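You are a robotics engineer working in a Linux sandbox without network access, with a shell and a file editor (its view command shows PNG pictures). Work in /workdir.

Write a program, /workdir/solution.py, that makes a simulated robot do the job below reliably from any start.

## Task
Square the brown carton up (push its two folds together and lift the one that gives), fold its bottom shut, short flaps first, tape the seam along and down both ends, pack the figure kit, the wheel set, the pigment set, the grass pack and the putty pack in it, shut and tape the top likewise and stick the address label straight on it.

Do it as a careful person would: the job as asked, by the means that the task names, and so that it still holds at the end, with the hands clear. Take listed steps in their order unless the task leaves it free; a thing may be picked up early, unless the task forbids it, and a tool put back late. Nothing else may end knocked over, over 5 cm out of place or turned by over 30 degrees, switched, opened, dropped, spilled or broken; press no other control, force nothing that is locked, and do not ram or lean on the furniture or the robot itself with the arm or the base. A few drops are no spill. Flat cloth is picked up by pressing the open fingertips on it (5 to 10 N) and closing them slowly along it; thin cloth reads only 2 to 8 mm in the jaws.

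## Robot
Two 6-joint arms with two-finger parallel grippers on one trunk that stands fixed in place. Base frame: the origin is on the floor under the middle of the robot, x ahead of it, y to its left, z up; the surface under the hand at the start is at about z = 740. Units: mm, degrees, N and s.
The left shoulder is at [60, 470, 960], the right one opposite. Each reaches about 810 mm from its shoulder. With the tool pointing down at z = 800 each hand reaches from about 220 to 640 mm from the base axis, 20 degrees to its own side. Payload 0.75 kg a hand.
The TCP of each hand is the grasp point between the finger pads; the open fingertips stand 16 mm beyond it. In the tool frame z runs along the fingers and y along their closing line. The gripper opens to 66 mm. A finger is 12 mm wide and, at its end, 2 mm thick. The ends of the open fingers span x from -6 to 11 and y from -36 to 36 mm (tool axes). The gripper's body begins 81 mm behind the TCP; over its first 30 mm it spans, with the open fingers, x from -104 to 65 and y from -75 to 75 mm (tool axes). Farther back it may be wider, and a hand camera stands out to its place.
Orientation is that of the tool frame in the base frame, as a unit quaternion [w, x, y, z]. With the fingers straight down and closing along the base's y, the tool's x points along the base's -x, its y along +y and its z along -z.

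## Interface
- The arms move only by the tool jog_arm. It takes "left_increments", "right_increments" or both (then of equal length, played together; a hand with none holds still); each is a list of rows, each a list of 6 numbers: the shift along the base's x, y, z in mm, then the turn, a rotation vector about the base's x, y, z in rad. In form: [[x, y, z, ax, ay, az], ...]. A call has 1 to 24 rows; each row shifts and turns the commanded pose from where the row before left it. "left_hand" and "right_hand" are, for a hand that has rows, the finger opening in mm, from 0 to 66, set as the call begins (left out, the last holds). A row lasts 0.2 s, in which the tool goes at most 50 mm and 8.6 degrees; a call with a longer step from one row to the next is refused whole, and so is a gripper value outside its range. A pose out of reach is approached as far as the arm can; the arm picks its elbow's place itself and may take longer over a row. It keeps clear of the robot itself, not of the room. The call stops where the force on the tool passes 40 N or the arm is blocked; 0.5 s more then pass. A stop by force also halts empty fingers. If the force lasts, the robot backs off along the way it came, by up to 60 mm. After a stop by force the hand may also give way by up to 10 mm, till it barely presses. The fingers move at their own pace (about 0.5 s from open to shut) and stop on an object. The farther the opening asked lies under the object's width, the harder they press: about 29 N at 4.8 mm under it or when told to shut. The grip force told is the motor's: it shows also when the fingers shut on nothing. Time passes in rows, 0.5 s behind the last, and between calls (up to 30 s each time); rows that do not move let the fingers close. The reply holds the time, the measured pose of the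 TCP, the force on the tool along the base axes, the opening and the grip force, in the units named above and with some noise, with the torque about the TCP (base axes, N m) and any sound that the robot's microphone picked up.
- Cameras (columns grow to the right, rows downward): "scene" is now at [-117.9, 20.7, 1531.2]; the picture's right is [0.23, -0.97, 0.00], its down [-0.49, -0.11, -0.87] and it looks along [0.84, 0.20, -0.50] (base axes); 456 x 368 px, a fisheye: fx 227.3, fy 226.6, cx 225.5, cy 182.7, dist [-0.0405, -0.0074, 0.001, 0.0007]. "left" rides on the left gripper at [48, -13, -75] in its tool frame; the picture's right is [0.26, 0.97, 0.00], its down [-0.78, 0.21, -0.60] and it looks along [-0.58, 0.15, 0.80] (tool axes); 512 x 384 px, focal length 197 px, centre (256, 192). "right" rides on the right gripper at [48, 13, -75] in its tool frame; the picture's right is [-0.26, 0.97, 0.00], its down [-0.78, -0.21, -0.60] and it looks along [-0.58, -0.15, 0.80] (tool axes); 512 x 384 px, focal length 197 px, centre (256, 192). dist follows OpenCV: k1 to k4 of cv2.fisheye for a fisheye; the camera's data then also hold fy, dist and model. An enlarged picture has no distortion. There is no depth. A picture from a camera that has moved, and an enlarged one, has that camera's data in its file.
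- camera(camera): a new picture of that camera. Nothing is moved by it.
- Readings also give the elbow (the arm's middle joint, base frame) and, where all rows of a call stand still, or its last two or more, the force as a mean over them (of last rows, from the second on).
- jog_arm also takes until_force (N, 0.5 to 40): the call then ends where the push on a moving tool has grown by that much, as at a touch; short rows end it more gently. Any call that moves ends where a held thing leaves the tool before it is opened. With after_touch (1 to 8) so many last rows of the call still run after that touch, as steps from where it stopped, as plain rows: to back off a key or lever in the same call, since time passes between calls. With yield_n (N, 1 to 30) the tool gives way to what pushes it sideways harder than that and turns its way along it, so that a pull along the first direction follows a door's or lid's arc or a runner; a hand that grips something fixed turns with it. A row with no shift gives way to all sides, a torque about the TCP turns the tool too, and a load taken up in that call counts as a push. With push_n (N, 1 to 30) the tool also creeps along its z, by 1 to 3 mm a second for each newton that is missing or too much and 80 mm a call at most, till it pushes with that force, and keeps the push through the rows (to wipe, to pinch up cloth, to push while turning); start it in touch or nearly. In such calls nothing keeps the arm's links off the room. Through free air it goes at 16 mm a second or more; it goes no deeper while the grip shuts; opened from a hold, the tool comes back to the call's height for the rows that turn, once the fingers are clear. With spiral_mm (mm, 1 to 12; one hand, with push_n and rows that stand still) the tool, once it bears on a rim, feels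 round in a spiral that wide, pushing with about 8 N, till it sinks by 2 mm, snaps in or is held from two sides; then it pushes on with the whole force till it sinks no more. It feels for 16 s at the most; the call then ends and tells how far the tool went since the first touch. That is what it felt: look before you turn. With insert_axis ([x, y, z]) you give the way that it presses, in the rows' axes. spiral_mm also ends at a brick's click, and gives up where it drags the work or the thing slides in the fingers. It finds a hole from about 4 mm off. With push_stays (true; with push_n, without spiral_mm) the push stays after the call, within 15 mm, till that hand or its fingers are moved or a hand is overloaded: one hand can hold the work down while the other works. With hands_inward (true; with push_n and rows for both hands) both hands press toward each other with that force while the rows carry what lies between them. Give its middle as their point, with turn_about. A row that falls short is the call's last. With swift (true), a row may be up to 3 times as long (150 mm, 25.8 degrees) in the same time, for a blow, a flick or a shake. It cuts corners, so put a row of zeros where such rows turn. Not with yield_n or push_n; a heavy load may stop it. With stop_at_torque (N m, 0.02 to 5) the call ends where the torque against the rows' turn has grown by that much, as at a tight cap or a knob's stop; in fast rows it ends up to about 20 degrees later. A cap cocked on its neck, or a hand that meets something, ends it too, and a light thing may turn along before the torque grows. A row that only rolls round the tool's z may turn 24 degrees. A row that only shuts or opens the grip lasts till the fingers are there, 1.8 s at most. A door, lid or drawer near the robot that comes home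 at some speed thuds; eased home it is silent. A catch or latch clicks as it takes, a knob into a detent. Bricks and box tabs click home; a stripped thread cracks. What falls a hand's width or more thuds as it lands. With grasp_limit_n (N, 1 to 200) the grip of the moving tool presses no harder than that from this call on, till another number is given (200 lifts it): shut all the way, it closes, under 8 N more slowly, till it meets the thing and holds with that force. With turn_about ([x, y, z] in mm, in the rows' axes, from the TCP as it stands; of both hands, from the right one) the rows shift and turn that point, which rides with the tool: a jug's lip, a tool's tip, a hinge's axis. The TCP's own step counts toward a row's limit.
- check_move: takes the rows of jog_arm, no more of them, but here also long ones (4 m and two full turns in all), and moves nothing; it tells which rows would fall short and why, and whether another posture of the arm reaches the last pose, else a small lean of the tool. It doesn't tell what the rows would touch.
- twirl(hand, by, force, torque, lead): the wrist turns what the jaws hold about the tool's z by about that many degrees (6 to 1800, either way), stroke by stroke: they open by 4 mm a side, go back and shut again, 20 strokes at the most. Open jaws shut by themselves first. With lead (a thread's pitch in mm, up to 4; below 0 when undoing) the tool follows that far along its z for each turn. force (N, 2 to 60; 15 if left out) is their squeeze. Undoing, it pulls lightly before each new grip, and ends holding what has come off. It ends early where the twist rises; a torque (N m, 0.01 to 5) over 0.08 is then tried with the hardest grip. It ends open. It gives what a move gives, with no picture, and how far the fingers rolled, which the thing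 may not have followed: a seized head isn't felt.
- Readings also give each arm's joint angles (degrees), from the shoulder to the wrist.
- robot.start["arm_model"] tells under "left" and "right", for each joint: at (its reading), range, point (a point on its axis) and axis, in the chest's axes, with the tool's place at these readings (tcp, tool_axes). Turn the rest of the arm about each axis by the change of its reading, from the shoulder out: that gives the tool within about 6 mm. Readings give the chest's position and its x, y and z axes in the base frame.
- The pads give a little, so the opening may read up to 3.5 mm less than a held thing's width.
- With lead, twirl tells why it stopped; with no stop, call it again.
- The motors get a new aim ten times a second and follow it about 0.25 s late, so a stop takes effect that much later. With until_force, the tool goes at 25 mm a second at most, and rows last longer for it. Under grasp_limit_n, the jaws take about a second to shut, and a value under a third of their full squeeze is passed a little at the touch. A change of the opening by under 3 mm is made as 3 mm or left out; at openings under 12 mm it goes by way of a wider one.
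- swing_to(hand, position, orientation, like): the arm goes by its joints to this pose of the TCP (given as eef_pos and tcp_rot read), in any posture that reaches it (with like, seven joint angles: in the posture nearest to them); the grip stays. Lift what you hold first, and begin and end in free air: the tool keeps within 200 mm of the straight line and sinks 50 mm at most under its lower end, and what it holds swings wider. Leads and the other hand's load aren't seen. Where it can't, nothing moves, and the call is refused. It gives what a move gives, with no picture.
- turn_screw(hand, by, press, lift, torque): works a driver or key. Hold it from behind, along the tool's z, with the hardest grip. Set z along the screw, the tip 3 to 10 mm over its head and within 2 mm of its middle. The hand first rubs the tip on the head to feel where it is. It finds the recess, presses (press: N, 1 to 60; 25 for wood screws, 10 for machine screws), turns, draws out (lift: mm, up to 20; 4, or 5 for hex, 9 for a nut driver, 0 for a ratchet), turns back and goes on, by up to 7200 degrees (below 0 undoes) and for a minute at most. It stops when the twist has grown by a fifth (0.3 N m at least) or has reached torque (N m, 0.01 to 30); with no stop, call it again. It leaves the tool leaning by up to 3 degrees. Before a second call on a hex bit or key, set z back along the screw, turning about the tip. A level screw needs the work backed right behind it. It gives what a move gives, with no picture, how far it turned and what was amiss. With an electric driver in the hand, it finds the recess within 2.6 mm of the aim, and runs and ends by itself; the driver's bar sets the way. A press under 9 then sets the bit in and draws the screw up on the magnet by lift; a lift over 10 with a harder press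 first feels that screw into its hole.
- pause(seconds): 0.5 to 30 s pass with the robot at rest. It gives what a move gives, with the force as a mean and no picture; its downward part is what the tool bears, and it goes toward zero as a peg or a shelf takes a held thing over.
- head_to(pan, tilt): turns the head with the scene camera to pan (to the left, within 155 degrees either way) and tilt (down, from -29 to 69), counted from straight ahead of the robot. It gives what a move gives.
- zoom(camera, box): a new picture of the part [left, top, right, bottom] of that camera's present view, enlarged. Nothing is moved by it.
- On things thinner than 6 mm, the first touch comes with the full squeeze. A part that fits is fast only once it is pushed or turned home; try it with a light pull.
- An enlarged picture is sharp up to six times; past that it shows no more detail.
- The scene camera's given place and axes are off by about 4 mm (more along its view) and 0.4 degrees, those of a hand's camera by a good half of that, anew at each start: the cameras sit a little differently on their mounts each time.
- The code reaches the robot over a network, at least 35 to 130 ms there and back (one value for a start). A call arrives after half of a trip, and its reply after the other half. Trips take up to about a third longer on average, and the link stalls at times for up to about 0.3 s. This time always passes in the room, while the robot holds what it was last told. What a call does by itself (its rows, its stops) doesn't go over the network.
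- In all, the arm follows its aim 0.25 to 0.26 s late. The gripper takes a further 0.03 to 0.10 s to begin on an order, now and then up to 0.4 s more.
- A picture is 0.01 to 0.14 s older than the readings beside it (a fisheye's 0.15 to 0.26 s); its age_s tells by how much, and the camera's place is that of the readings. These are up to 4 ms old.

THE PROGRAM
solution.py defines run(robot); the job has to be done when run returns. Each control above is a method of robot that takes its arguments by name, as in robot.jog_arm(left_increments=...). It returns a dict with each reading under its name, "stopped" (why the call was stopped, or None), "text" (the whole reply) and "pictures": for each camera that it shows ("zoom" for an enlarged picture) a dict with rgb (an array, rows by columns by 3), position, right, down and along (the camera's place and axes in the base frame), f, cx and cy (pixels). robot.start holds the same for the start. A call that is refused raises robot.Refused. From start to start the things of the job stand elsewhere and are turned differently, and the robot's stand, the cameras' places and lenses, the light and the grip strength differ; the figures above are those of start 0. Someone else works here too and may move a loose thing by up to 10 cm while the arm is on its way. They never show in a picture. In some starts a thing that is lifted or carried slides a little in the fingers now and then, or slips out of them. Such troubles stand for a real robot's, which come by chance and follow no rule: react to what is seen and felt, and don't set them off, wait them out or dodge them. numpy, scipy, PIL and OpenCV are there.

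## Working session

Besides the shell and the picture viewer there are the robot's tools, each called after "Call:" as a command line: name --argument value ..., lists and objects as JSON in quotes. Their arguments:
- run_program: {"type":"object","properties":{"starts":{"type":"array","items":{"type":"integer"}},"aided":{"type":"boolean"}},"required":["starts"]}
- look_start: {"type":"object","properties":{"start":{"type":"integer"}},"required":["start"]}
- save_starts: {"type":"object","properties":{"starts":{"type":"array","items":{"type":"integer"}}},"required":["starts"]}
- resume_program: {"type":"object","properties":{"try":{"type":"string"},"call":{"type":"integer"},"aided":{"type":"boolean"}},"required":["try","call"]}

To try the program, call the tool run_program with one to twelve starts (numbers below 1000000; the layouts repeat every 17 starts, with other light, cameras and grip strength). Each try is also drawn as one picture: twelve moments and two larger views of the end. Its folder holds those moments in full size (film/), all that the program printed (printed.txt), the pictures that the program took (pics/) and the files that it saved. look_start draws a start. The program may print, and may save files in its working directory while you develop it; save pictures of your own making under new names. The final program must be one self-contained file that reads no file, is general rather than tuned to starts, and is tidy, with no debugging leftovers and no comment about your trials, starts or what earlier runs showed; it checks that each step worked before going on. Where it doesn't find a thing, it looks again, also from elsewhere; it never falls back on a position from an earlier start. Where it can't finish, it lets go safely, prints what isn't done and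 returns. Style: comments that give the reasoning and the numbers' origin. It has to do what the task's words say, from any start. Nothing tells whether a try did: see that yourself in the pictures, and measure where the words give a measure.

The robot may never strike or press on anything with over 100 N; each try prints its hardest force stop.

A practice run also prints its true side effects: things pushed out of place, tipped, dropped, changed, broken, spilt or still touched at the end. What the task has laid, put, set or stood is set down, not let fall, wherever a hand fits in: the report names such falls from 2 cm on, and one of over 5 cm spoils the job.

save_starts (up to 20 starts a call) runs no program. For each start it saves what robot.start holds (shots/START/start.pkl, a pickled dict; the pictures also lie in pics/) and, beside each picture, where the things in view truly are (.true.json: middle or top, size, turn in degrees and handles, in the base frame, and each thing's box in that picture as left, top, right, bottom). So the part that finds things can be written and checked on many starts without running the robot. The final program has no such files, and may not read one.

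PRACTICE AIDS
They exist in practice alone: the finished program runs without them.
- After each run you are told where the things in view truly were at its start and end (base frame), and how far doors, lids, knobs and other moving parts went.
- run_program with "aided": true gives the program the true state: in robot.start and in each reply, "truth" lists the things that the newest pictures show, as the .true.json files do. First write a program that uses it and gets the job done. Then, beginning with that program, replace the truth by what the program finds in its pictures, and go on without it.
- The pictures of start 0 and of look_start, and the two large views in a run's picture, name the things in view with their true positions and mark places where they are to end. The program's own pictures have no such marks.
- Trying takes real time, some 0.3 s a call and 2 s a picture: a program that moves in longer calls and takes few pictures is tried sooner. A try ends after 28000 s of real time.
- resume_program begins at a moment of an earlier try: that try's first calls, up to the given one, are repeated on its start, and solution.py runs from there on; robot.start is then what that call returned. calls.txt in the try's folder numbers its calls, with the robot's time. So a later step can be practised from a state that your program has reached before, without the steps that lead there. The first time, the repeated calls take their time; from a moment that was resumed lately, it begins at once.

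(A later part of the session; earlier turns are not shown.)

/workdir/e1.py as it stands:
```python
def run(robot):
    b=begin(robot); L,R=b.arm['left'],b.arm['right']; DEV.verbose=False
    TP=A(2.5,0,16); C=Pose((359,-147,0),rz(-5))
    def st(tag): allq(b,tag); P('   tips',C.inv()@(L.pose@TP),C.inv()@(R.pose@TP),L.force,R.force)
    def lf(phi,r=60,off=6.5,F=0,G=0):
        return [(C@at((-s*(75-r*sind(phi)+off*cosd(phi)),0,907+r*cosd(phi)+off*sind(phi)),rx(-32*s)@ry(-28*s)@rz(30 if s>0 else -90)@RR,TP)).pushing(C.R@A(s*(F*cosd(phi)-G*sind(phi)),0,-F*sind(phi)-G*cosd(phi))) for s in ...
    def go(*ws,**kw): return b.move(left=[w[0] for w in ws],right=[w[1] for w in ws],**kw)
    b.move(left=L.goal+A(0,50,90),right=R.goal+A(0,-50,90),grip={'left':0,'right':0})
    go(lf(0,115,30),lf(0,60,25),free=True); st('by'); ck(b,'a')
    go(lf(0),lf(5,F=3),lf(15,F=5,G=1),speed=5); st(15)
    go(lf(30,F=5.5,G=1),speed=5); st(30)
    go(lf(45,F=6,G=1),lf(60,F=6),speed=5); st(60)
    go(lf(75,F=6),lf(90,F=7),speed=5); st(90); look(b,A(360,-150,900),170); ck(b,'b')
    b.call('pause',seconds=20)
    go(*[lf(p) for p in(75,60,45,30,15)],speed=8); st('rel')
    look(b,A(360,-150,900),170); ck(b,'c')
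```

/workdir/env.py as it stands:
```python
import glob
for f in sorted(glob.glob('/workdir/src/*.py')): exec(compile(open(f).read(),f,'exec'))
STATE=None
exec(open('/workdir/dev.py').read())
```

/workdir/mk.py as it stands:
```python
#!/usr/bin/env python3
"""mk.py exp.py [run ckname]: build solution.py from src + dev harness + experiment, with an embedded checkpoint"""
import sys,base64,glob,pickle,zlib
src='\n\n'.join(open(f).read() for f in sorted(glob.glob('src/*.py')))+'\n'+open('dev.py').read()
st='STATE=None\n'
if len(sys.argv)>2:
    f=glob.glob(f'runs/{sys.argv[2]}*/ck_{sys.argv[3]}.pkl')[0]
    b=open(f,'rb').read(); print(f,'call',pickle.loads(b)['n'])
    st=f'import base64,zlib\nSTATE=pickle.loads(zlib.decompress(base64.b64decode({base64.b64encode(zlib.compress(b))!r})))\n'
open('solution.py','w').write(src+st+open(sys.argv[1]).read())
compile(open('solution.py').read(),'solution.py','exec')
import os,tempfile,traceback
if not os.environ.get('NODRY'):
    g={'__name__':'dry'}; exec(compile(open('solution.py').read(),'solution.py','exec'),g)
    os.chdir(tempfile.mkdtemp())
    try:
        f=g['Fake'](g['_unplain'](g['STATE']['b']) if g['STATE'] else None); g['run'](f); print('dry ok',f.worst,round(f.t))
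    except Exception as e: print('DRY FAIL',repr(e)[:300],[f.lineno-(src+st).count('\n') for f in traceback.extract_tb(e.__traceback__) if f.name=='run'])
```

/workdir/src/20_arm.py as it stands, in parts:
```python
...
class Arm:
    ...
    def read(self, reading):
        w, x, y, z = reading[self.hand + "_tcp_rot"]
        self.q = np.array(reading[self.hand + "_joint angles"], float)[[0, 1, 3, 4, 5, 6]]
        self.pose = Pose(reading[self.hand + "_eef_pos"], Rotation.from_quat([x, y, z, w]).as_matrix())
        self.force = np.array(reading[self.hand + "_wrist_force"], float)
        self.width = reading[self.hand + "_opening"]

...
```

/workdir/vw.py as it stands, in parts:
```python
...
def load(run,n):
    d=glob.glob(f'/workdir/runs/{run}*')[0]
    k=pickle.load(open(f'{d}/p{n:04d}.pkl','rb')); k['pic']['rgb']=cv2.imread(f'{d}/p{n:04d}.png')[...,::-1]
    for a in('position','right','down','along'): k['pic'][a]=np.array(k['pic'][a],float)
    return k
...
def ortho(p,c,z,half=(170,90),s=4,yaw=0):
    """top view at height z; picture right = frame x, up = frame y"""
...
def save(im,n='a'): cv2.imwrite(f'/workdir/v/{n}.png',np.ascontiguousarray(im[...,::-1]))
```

```bash
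cd /workdir && ./S 2 456
```

```text
/workdir/runs/047_start0/
124 Q by [282.0, -140.0, 861.0] -95.0 90 bB=-3 bt=1 lB=81 lw=90 rB=83
124    tips [-97.2  -0.4 969.8] [100.5  -0.1 970.2] [ 0.5 -3.7  5.1] [8.9 2.8 3. ]
124 CK a
126 Q 15 [281.0, -140.0, 861.0] -96.0 90 bB=11 fB=13 lB=81 lw=89 rB=82
126    tips [-74.7  -3.7 964.8] [ 71.5  -2.8 958.2] [-10.6  15.7  -2.3] [22.8  5.9  0.6]
128 Q 30 [277.0, -140.0, 861.0] -97.0 90 bB=19 fB=21 lB=82 lw=90 rB=82
128    tips [-71.8  -9.8 960.8] [ 61.3  -4.8 957.3] [-13.2  15.7   1.8] [24.6  5.9  2.4]
130 Q 60 [273.0, -140.0, 861.0] -97.0 90 bB=24 fB=24 ft=5 lB=83 lw=90 rB=83
130    tips [-82.1 -27.1 943.6] [ 52.3  -5.7 955.7] [-18.3  16.1   6.6] [28.1  7.4 15.8]
132 Q 90 [265.0, -138.0, 861.0] -95.0 90 bB=90 bt=-5 fB=89 lB=90 lw=87 rB=90
132    tips [-47.2 -17.4 912.5] [ 36.4  -9.2 918.4] [-3.4 -8.2  8.8] [11.2 -1.6 18.2]
133 T  C[265, -138, 861] yaw-95 tilt90 In[341, -145, 901] bB=90 bt=-5 bw=93 fB=90 lB=90 lw=87 rB=90 rw=87
133 CK b
136 Q rel [262.0, -135.0, 861.0] -95.0 90 bB=53 fB=53 lB=89 lw=88 rB=89
136    tips [-67.   -1.2 958.1] [ 66.1  -0.4 964.8] [  6.1 -19.4  -0.8] [-13.7  -4.9  -1.8]
137 T  C[262, -135, 861] yaw-95 tilt90 In[338, -142, 901] bB=53 bt=-1 bw=92 fB=53 lB=89 lw=88 rB=89 rw=88
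137 CK c
```

View /workdir/v/a.png

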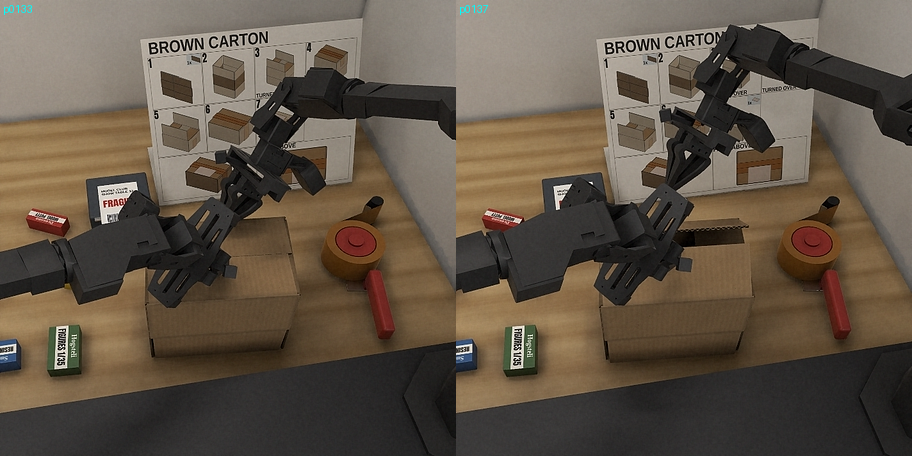

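```bash
cd /workdir
for r in 020 022; do sed -n '/^STATE=pickle\|^STATE=None/,$p' runs/${r}_start0/solution.py | grep -v '^STATE\|^import base64' | cut -c1-220; grep -v '^[0-9]* T ' runs/${r}_start0/log.txt | cut -c1-200 | tail -14; done; ls runs/022_start0/*.png | tr '\n' ' '
```

```text
def gun(b,tag=''):
    t=DEV.T['red tape gun']; P(tag,{k:v for k,v in t.items() if k!='name'})
def run(robot):
    b=begin(robot); L,R=b.arm['left'],b.arm['right']
    dhead(b,-20,45)
    G=Pose(A(394,-433,769),rz(-10))
    RR=axes(-Z,y=G.R[:,1])
    p=G@A(-95,-17,0)
    b.swing(left=Pose(A(320,300,1000),axes(-Z,y=Y)),right=Pose(p+100*Z,RR),grip={'right':50})
    b.move(right=Pose(p+8*Z,RR),speed=15)
    ck(b,'a')
    b.grip('right',0,rows=5)
    b.move(right=Pose(p+120*Z+20*X,RR),speed=10)
    hlook(b,'right'); gun(b)
    b.move(right=Pose(p+220*Z+80*X,RR),speed=10)
    hlook(b,'right'); gun(b)
    b.move(right=Pose(p+320*Z+100*X,RR),speed=10)
    hlook(b,'right'); gun(b); look(b,G.p+200*Z,150)
    ck(b,'b')
    b.move(right=Pose(A(400,-250,1090),axes(-Z,y=Y)),speed=20)
    hlook(b,'right'); gun(b); look(b,A(400,-250,980),150)
    b.move(right=Pose(A(400,-250,1090),ry(25)@axes(-Z,y=Y)),spin=3)
    hlook(b,'right'); gun(b); look(b,A(400,-250,980),150)
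    ck(b,'c')
3 l [ 322  300 1000] e [ 2.5 -0.4 -0. ] [0 0 0] F [ 8 -6  2] o 66.0 q [ 33  -7 110   0  78  33]
3 r [ 299 -432  864] e [ 1.2  1.6 -4.5] [0 0 0] F [10  2 -2] o 49.9 q [  9  -7 139   0  49  20]
4 r [ 296 -434  774] e [-1.8 -0.4 -2.6] [0 1 0] F [2 2 5] o 49.9 q [  9  10 144   0  26  19]
4 CK a
5 r grip 0 -> 22.0
6 r [ 314 -434  884] e [-3.7 -0.4 -4.6] [0 1 0] F [  1   1 -11] o 21.7 q [  8  -7 135   0  54  18]
7  {'centre': [404.0, -428.0, 832.0], 'size': [307.0, 125.0, 58.0], 'yaw': -8.0, 'tilt': 27, 'foot_top_z': [735.0, 929.0], 'handles': [[320.0, -434.0, 875.0]], 'n': 7}
8 r [ 375 -433  984] e [-2.4 -0.2 -5.2] [0 1 0] F [-9 -1 -7] o 21.7 q [  7  -5 111   0  76  17]
9  {'centre': [424.0, -425.0, 884.0], 'size': [307.0, 125.0, 58.0], 'yaw': -11.0, 'tilt': 63, 'foot_top_z': [732.0, 1036.0], 'handles': [[381.0, -434.0, 968.0]], 'n': 9}
10 r [ 396 -433 1083] e [-1.9  0.1 -5.9] [0 1 0] F [-10  -1 -11] o 21.7 q [ 6 -3 90  0 95 16]
11  {'centre': [445.0, -426.0, 983.0], 'size': [307.0, 125.0, 58.0], 'yaw': -12.0, 'tilt': 64, 'foot_top_z': [831.0, 1135.0], 'handles': [[401.0, -434.0, 1067.0]], 'n': 11}
12 CK b
13 r [ 397 -248 1084] e [-2.7  1.8 -6.1] [-1  1  0] F [-10  -7 -12] o 21.7 q [33 10 73  0 99 33]
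14  {'centre': [444.0, -227.0, 984.0], 'size': [307.0, 125.0, 58.0], 'yaw': -1.0, 'tilt': 64, 'foot_top_z': [832.0, 1135.0], 'handles': [[403.0, -244.0, 1068.0]], 'n': 14}
def run(robot):
    b=begin(robot); L,R=b.arm['left'],b.arm['right']
    true_gun(b)
    RR=axes(-Z,y=Y); p=A(400,-280,1090)
    b.move(right=[Pose(p,rz(a)@RR) for a in (0,60,120,180)],spin=7)
    G=true_gun(b)
    b.move(right=Pose(p-40*X,ry(-26)@rz(180)@RR),spin=4,free=True)
    G=true_gun(b)
    rel=R.pose.inv()@G
    Gw=axes(X*-1,x=-Z)
    def at(pt,lean=0): 
        Rg=rx(-lean)@Gw
        return Pose(A(*pt)-Rg@A(142,-52,0),Rg)@rel.inv()
    b.move(right=at((365,-270,800)),speed=15,free=True)
    G=true_gun(b); rel=R.pose.inv()@G
    b.move(right=at((365,-270,780)),speed=15,free=True)
    G=true_gun(b); look(b,A(365,-270,800),100)
    ck(b,'a')
    b.move(right=at((365,-270,760)),speed=4)
    G=true_gun(b); look(b,A(365,-270,800),100)
    for y in (-250,-200,-130):
        b.move(right=at((365,y,760)),speed=5)
        G=true_gun(b); look(b,A(365,-230,790),100)
    ck(b,'b')
    b.move(right=at((365,-110,790)),speed=5)
    G=true_gun(b); look(b,A(365,-200,790),100)
21 r [ 363 -310 1028] e [-0.7  0.4 -1. ] [0 0 0] F [-2  1  0] o 21.7 q [  34  -14  114  -13   62 -141]
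22 gun 22 roller [ 365.4 -267.7  778.9] x [   0.    2. -100.] in hand: roller [-89.  -38.7 233.1] handle [-3.2 -4.  14. ] swing -21 lean -0
23 CK a
24 r [ 364 -311 1010] e [ 0.7 -0.5  1. ] [0 0 0] F [2 1 5] o 21.7 q [  34  -14  117  -13   58 -141]
25 gun 25 roller [ 366.1 -269.1  760.3] x [   0.    1. -100.] in hand: roller [-90.3 -37.9 233.3] handle [-3.7 -5.8 14. ] swing -22 lean 1
27 r [ 364 -292 1010] e [ 0.9 -1.1  1.7] [0 0 0] F [-6 -6 -5] o 21.7 q [  37  -12  115  -14   59 -137]
28 gun 28 roller [ 366.  -249.1  761.3] x [  -0.    1. -100.] in hand: roller [-90.8 -39.5 232.6] handle [-3.8 -6.5 13.6] swing -22 lean 0
30 r [ 366 -242 1012] e [ 2.5 -1.9  3.5] [ 0 -1  0] F [-4 -7 -2] o 21.7 q [  44   -6  108  -17   61 -130]
31 gun 31 roller [ 369.7 -196.9  763.8] x [   1.    1. -100.] in hand: roller [-90.7 -42.5 232. ] handle [-4.4 -7.5 13.1] swing -22 lean -0
33 r [ 366 -172 1014] e [ 2.7 -1.5  4.7] [ 0 -1  0] F [-1 -2  0] o 21.7 q [  52    4   97  -19   66 -122]
34 gun 34 roller [ 368.6 -124.7  763.9] x [   1.    2. -100.] in hand: roller [-92.7 -43.8 232.5] handle [-6.  -8.8 13.7] swing -22 lean -0
35 CK b
36 r [ 363 -151 1038] e [-0.6 -0.8 -1.1] [0 0 0] F [-7 -9 -9] o 21.7 q [  54    6   89  -18   72 -122]
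37 gun 37 roller [ 362.9 -104.9  788.8] x [  -0.    1. -100.] in hand: roller [-91.1 -44.5 232. ] handle [-5.1 -8.4 13.1] swing -21 lean -0
runs/022_start0/film.png runs/022_start0/p0013.png runs/022_start0/p0016.png runs/022_start0/p0018.png runs/022_start0/p0020.png runs/022_start0/p0022.png runs/022_start0/p0023.png runs/022_start0/p0025.png runs/022_start0/p0026.png runs/022_start0/p0028.png runs/022_start0/p0029.png runs/022_start0/p0031.png runs/022_start0/p0032.png runs/022_start0/p0034.png runs/022_start0/p0035.png runs/022_start0/p0037.png runs/022_start0/p0038.png 
```

```bash
cd /workdir && python3 - <<'E'
exec(open('vw.py').read())
k=load('027_start0',7); t=[t for t in k['truth'] if 'gun' in t['name']][0]; print(t)
im=ortho(k['pic'],t['centre'],790,half=(180,90),s=3,yaw=t['yaw']); 
a=cv2.resize(k['pic']['rgb'],(540,540))
save(np.hstack([im,a]))
E
```

```text
{'name': 'red tape gun', 'centre': [394.0, -433.0, 769.0], 'size': [307.0, 125.0, 58.0], 'yaw': -10.0, 'tilt': 0, 'foot_top_z': [740.0, 798.0], 'handles': [[299.0, -434.0, 769.0]]}
```

View /workdir/v/a.png

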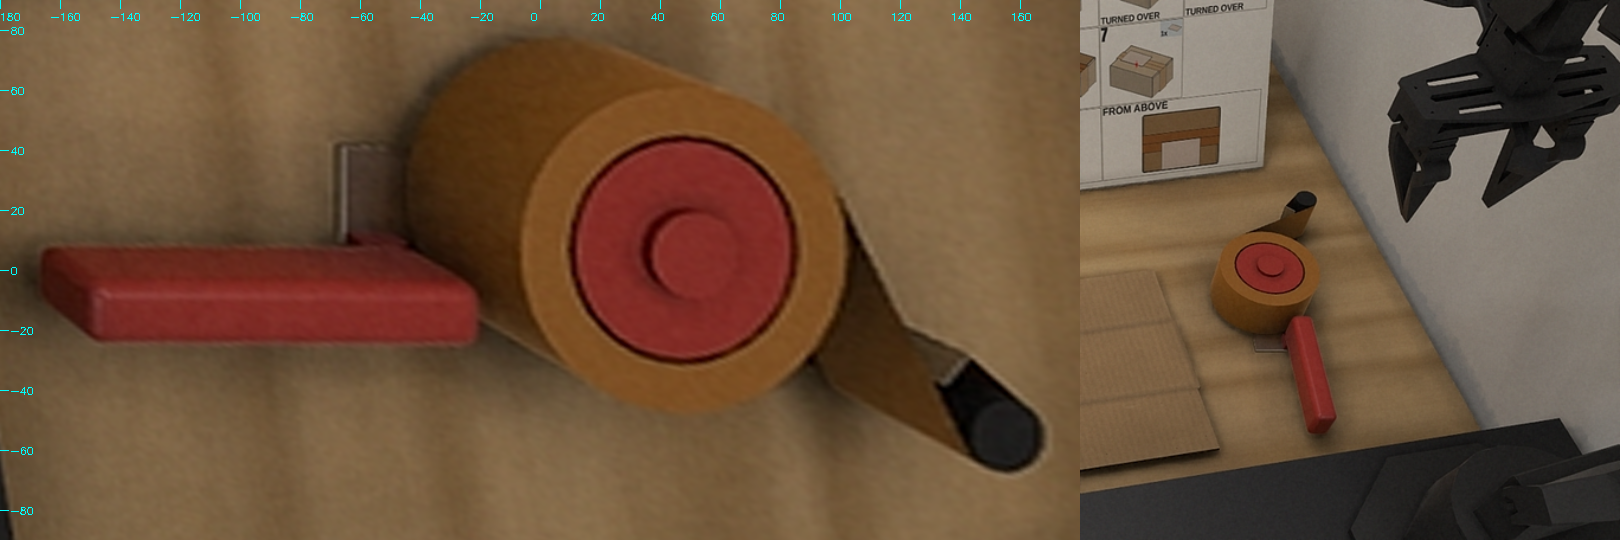

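```bash
cd /workdir; ls; wc -l src/*.py dev.py mk.py e1.py
```

```text
L
S
dev.py
e1.py
e2.py
e3.py
env.py
lib0.py
mk.py
mos.py
pics
runs
shots
solution.py
src
start0
t.py
v
vw.py
  109 src/10_geom.py
  171 src/20_arm.py
  122 dev.py
   18 mk.py
   16 e1.py
  436 total
```

```bash
cd /workdir; cat src/10_geom.py src/20_arm.py
```

```text
import cv2
import numpy as np
from scipy import ndimage
from scipy.optimize import least_squares
from scipy.spatial.transform import Rotation

X, Y, Z = np.eye(3)
HANDS = ("left", "right")


class Trouble(Exception):
    """A step can't be finished; the message tells which."""


# ---------------------------------------------------------------- geometry

def vec(*v):
    return np.array(v, float)


def unit(v):
    return np.asarray(v, float) / np.linalg.norm(v)


def sind(a):
    return np.sin(np.radians(a))


def cosd(a):
    return np.cos(np.radians(a))


def wrap(a, period=360.0):
    return (a + period / 2) % period - period / 2


def heading(v):
    return np.degrees(np.arctan2(v[1], v[0]))


def rx(a):
    c, s = cosd(a), sind(a)
    return np.array([[1, 0, 0], [0, c, -s], [0, s, c]])


def ry(a):
    c, s = cosd(a), sind(a)
    return np.array([[c, 0, s], [0, 1, 0], [-s, 0, c]])


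def rz(a):
    c, s = cosd(a), sind(a)
    return np.array([[c, -s, 0], [s, c, 0], [0, 0, 1]])


def turn(rotvec):
    """The rotation matrix of a rotation vector in degrees."""
    return cv2.Rodrigues(np.radians(np.asarray(rotvec, float)))[0]


def turn_of(R):
    return np.degrees(Rotation.from_matrix(R).as_rotvec())


def axes(z, x=None, y=None):
    """The frame with this z whose x (or y) lies nearest to the one given."""
    z = unit(z)
    x = np.cross(y, z) if x is None else np.asarray(x, float)
    x = unit(x - z * (x @ z))
    return np.column_stack([x, np.cross(z, x), z])


class Pose:
    """A rigid frame: origin p and axes R. `a @ b` chains frames or maps points.

    As a way point of a tool it also tells with what force (N) the fingertips push there.
    """

    def __init__(self, p=(0, 0, 0), R=np.eye(3), force=(0, 0, 0)):
        self.p, self.R, self.force = np.array(p, float), np.array(R, float), np.array(force, float)

    def __matmul__(self, other):
        if isinstance(other, Pose):
            return Pose(self.p + self.R @ other.p, self.R @ other.R)
        return np.asarray(other, float) @ self.R.T + self.p

    def __add__(self, shift):
        return Pose(self.p + shift, self.R, self.force)

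    def pushing(self, force):
        return Pose(self.p, self.R, force)

    def inv(self):
        return Pose(-self.R.T @ self.p, self.R.T)

    def toward(self, other, t):
        return self.nudged(t * self.step_to(other)).pushing(self.force + t * (other.force - self.force))

    def nudged(self, step):
        """Shifted by step[:3] (mm) and turned by step[3:] (degrees), both in the outer axes."""
        return Pose(self.p + step[:3], turn(step[3:]) @ self.R)

    def step_to(self, other):
        return np.r_[other.p - self.p, turn_of(other.R @ self.R.T)]


def tip(point, R):
    """The tool's pose that puts the fingertips, 16 mm beyond the TCP, at this point."""
    return Pose(np.asarray(point, float) - 16 * R[:, 2], R)
# ---------------------------------------------------------------- the arms

# Link lengths, the upper arm's bend and the joint ranges follow from robot.start["arm_model"].
UPPER_ARM, FOREARM, WRIST, BEND = 305.9, 300.0, 200.0, 11.3
Q_MIN, Q_MAX = vec(-175, -104, 2, -175, -105, -175), vec(175, 70, 178, 175, 126, 175)
MIRROR = {"left": -1, "right": 1}
TOOL_AT_ZERO = np.column_stack([-Z, Y, X])
# By so many degrees a soft joint trails its command (friction) and sags per 300 mm of lever.
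FRICTION = vec(0.20, 0.52, 0.45, 0.23, 0.25, 0.18)
SAG = vec(0, 0.58, 0.45, 1.05, 0.3, 0)
STIFFNESS = vec(1200, 6700, 5700, 1600, 3500, 300)      # N mm a degree


def shoulder(hand):
    return vec(60, -470 * MIRROR[hand], 960)


def links(hand, q):
    """Elbow, wrist, the tool's pose and the six joints' axes at the joint angles q."""
    m = MIRROR[hand]
    base = rz(m * q[0])
    elbow = shoulder(hand) + UPPER_ARM * base @ vec(sind(q[1] + BEND), 0, cosd(q[1] + BEND))
    fore = base @ ry(q[1] + q[2] - 90) @ rx(m * q[3])
    wrist = elbow + FOREARM * fore[:, 0]
    R = fore @ ry(q[4]) @ rx(m * q[5]) @ TOOL_AT_ZERO
    spin = np.array([m * Z, base[:, 1], base[:, 1], m * fore[:, 0], fore[:, 1], m * R[:, 2]])
    return elbow, wrist, Pose(wrist + WRIST * R[:, 2], R), spin


def forward(hand, q):
    return links(hand, q)[2]


def torques(hand, q, force, beyond_wrist=WRIST + 16):
    """The joints' torques (N mm) that make a point on the tool's axis push with this force."""
    elbow, wrist, tool, spin = links(hand, q)
    pivots = np.array([shoulder(hand)] * 2 + [elbow] + [wrist] * 3)
    return np.cross(spin, wrist + beyond_wrist * tool.R[:, 2] - pivots) @ force


def gravity_levers(hand, q):
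    """How far the hand's weight, 134 mm beyond the wrist, turns each joint, per 300 mm."""
    return torques(hand, q, -Z, 134) / 300


def inverse(hand, pose, near=None):
    """Joint angles for a tool pose: of the wrist's two postures the one nearer to `near`."""
    m = MIRROR[hand]
    d = pose.p - WRIST * pose.R[:, 2] - shoulder(hand)
    reach = np.linalg.norm(d)
    if not 100 < reach < UPPER_ARM + FOREARM - 2:
        return None
    rise = np.degrees(np.arcsin(d[2] / reach))
    lift, drop = (np.degrees(np.arccos((a * a + reach * reach - b * b) / (2 * a * reach)))
                  for a, b in ((UPPER_ARM, FOREARM), (FOREARM, UPPER_ARM)))
    lean, pitch = 90 - rise - lift - BEND, drop - rise
    M = (rz(heading(d)) @ ry(pitch)).T @ pose.R @ TOOL_AT_ZERO.T
    bend = np.degrees(np.arccos(np.clip(M[0, 0], -1, 1)))
    roll, spin = heading([-M[2, 0], M[1, 0]]), heading([M[0, 2], M[0, 1]])
    both = [vec(m * heading(d), lean, pitch + 90 - lean, m * wrap(roll + k), s * bend, m * wrap(spin + k))
            for k, s in ((0, 1), (180, -1))]
    return both[0] if near is None else min(both, key=lambda q: np.abs(q - near).sum())


def slack(q):
    """Degrees to the nearest joint limit; below zero the pose is out of reach."""
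    return -90.0 if q is None else min((q - Q_MIN).min(), (Q_MAX - q).min())


class Arm:
    """Turns wanted tool poses into commands that lead the soft joints by their lag."""

    def __init__(self, hand, reading):
        self.hand = hand
        self.trim = np.zeros(6)     # what is left of the lag, learnt in free air
        self.read(reading)
        self.restart()

    def restart(self):
        """At the start and after a stop the robot's command is the one that holds the tool where it is."""
        self.drag = np.zeros(6)     # the way each joint last moved, -1 to 1
        self.q_goal = self.q
        self.sent = self.command(self.pose)
        self.drag[:] = 0

    def read(self, reading):
        w, x, y, z = reading[self.hand + "_tcp_rot"]
        self.q = np.array(reading[self.hand + "_joint angles"], float)[[0, 1, 3, 4, 5, 6]]
        self.pose = Pose(reading[self.hand + "_eef_pos"], Rotation.from_quat([x, y, z, w]).as_matrix())
        self.force = np.array(reading[self.hand + "_wrist_force"], float)
        self.width = reading[self.hand + "_opening"]

    def command(self, goal):
        q = inverse(self.hand, goal, self.q_goal)
        if slack(q) < 1.5:
            raise Trouble(f"the {self.hand} hand can't reach {np.round(goal.p)} {q}")
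        self.drag = np.clip(self.drag + (q - self.q_goal) / 0.15, -1, 1)
        self.goal, self.q_goal = goal, q
        led = q + FRICTION * self.drag - SAG * gravity_levers(self.hand, q)
        led += torques(self.hand, q, goal.force) / STIFFNESS
        return forward(self.hand, led).nudged(self.trim)

    def held_back(self):
        """The step by which the tool is off its goal: in free air about nothing."""
        return self.goal.step_to(self.pose)

    def arc_to(self, goal, steps=10):
        """Way points that turn the joints evenly, which keeps the wrist off its limits."""
        q = inverse(self.hand, goal)
        if slack(q) < 1.5:
            raise Trouble(f"the {self.hand} hand can't reach {np.round(goal.p)} {q}")
        return [forward(self.hand, self.q_goal + t * (q - self.q_goal)) for t in np.linspace(0, 1, steps + 1)[1:]]


class Body:
    """The robot's two arms, moved singly or together along way points."""

    def __init__(self, robot):
        self.robot = robot
        self.arm = {hand: Arm(hand, robot.start) for hand in HANDS}

    def call(self, tool, **args):
        reply = getattr(self.robot, tool)(**args)
        if "left_eef_pos" in reply:
            for arm in self.arm.values():
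                arm.read(reply)
        return reply

    def move(self, left=None, right=None, speed=30, spin=6, free=False, grip=None, **options):
        """Follows the way points at `speed` mm and `spin` degrees a row; tells whether it got there.

        With `free` nothing is touched at the end, so what lag is left there corrects later moves.
        """
        ways = {h: w if isinstance(w, list) else [w] for h, w in zip(HANDS, (left, right)) if w is not None}
        poses = {h: [] for h in ways}
        for i in range(max(map(len, ways.values()))):
            legs = {h: (poses[h][-1] if i else self.arm[h].goal, w[min(i, len(w) - 1)]) for h, w in ways.items()}
            steps = [a.step_to(b) for a, b in legs.values()]
            n = max(max(np.linalg.norm(s[:3]) / speed, np.linalg.norm(s[3:]) / spin, 0.5) for s in steps)
            n = int(np.ceil(max(n, *(np.linalg.norm(b.force - a.force) / 3 for a, b in legs.values())) - 1e-6))
            for h, (a, b) in legs.items():
                poses[h] += [a.toward(b, k / n) for k in range(1, n + 1)]
        for first in range(0, len(poses[h]), 24):
            args = {h + "_hand": o for h, o in (grip or {}).items()}
            for h in ways:
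                arm, rows = self.arm[h], []
                for goal in poses[h][first:first + 24]:
                    step = arm.sent.step_to(arm.command(goal))
                    step[:3] *= min(1, 49.5 / (np.linalg.norm(step[:3]) + 1e-9))
                    step[3:] *= min(1, 8.5 / (np.linalg.norm(step[3:]) + 1e-9))
                    arm.sent = arm.sent.nudged(step)
                    rows.append([*step[:3], *np.radians(step[3:])])
                args[h + "_increments"] = rows
            reply = self.call("jog_arm", **args, **options)
            if reply["stopped"] or "out of reach" in reply["text"]:
                for h in ways:
                    self.arm[h].restart()
                return False
        if free:
            for h in ways:
                self.arm[h].trim -= 0.5 * self.arm[h].held_back()
        return True

    def swing(self, left=None, right=None, **options):
        """A long move through free air."""
        ways = [goal and self.arm[h].arc_to(goal) for h, goal in zip(HANDS, (left, right))]
        return self.move(*ways, speed=40, spin=7, free=True, **options)

    def grip(self, hand, opening, rows=3, **options):
        self.call("jog_arm", **{hand + "_increments": [[0] * 6] * rows, hand + "_hand": opening}, **options)
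        return self.arm[hand].width
```

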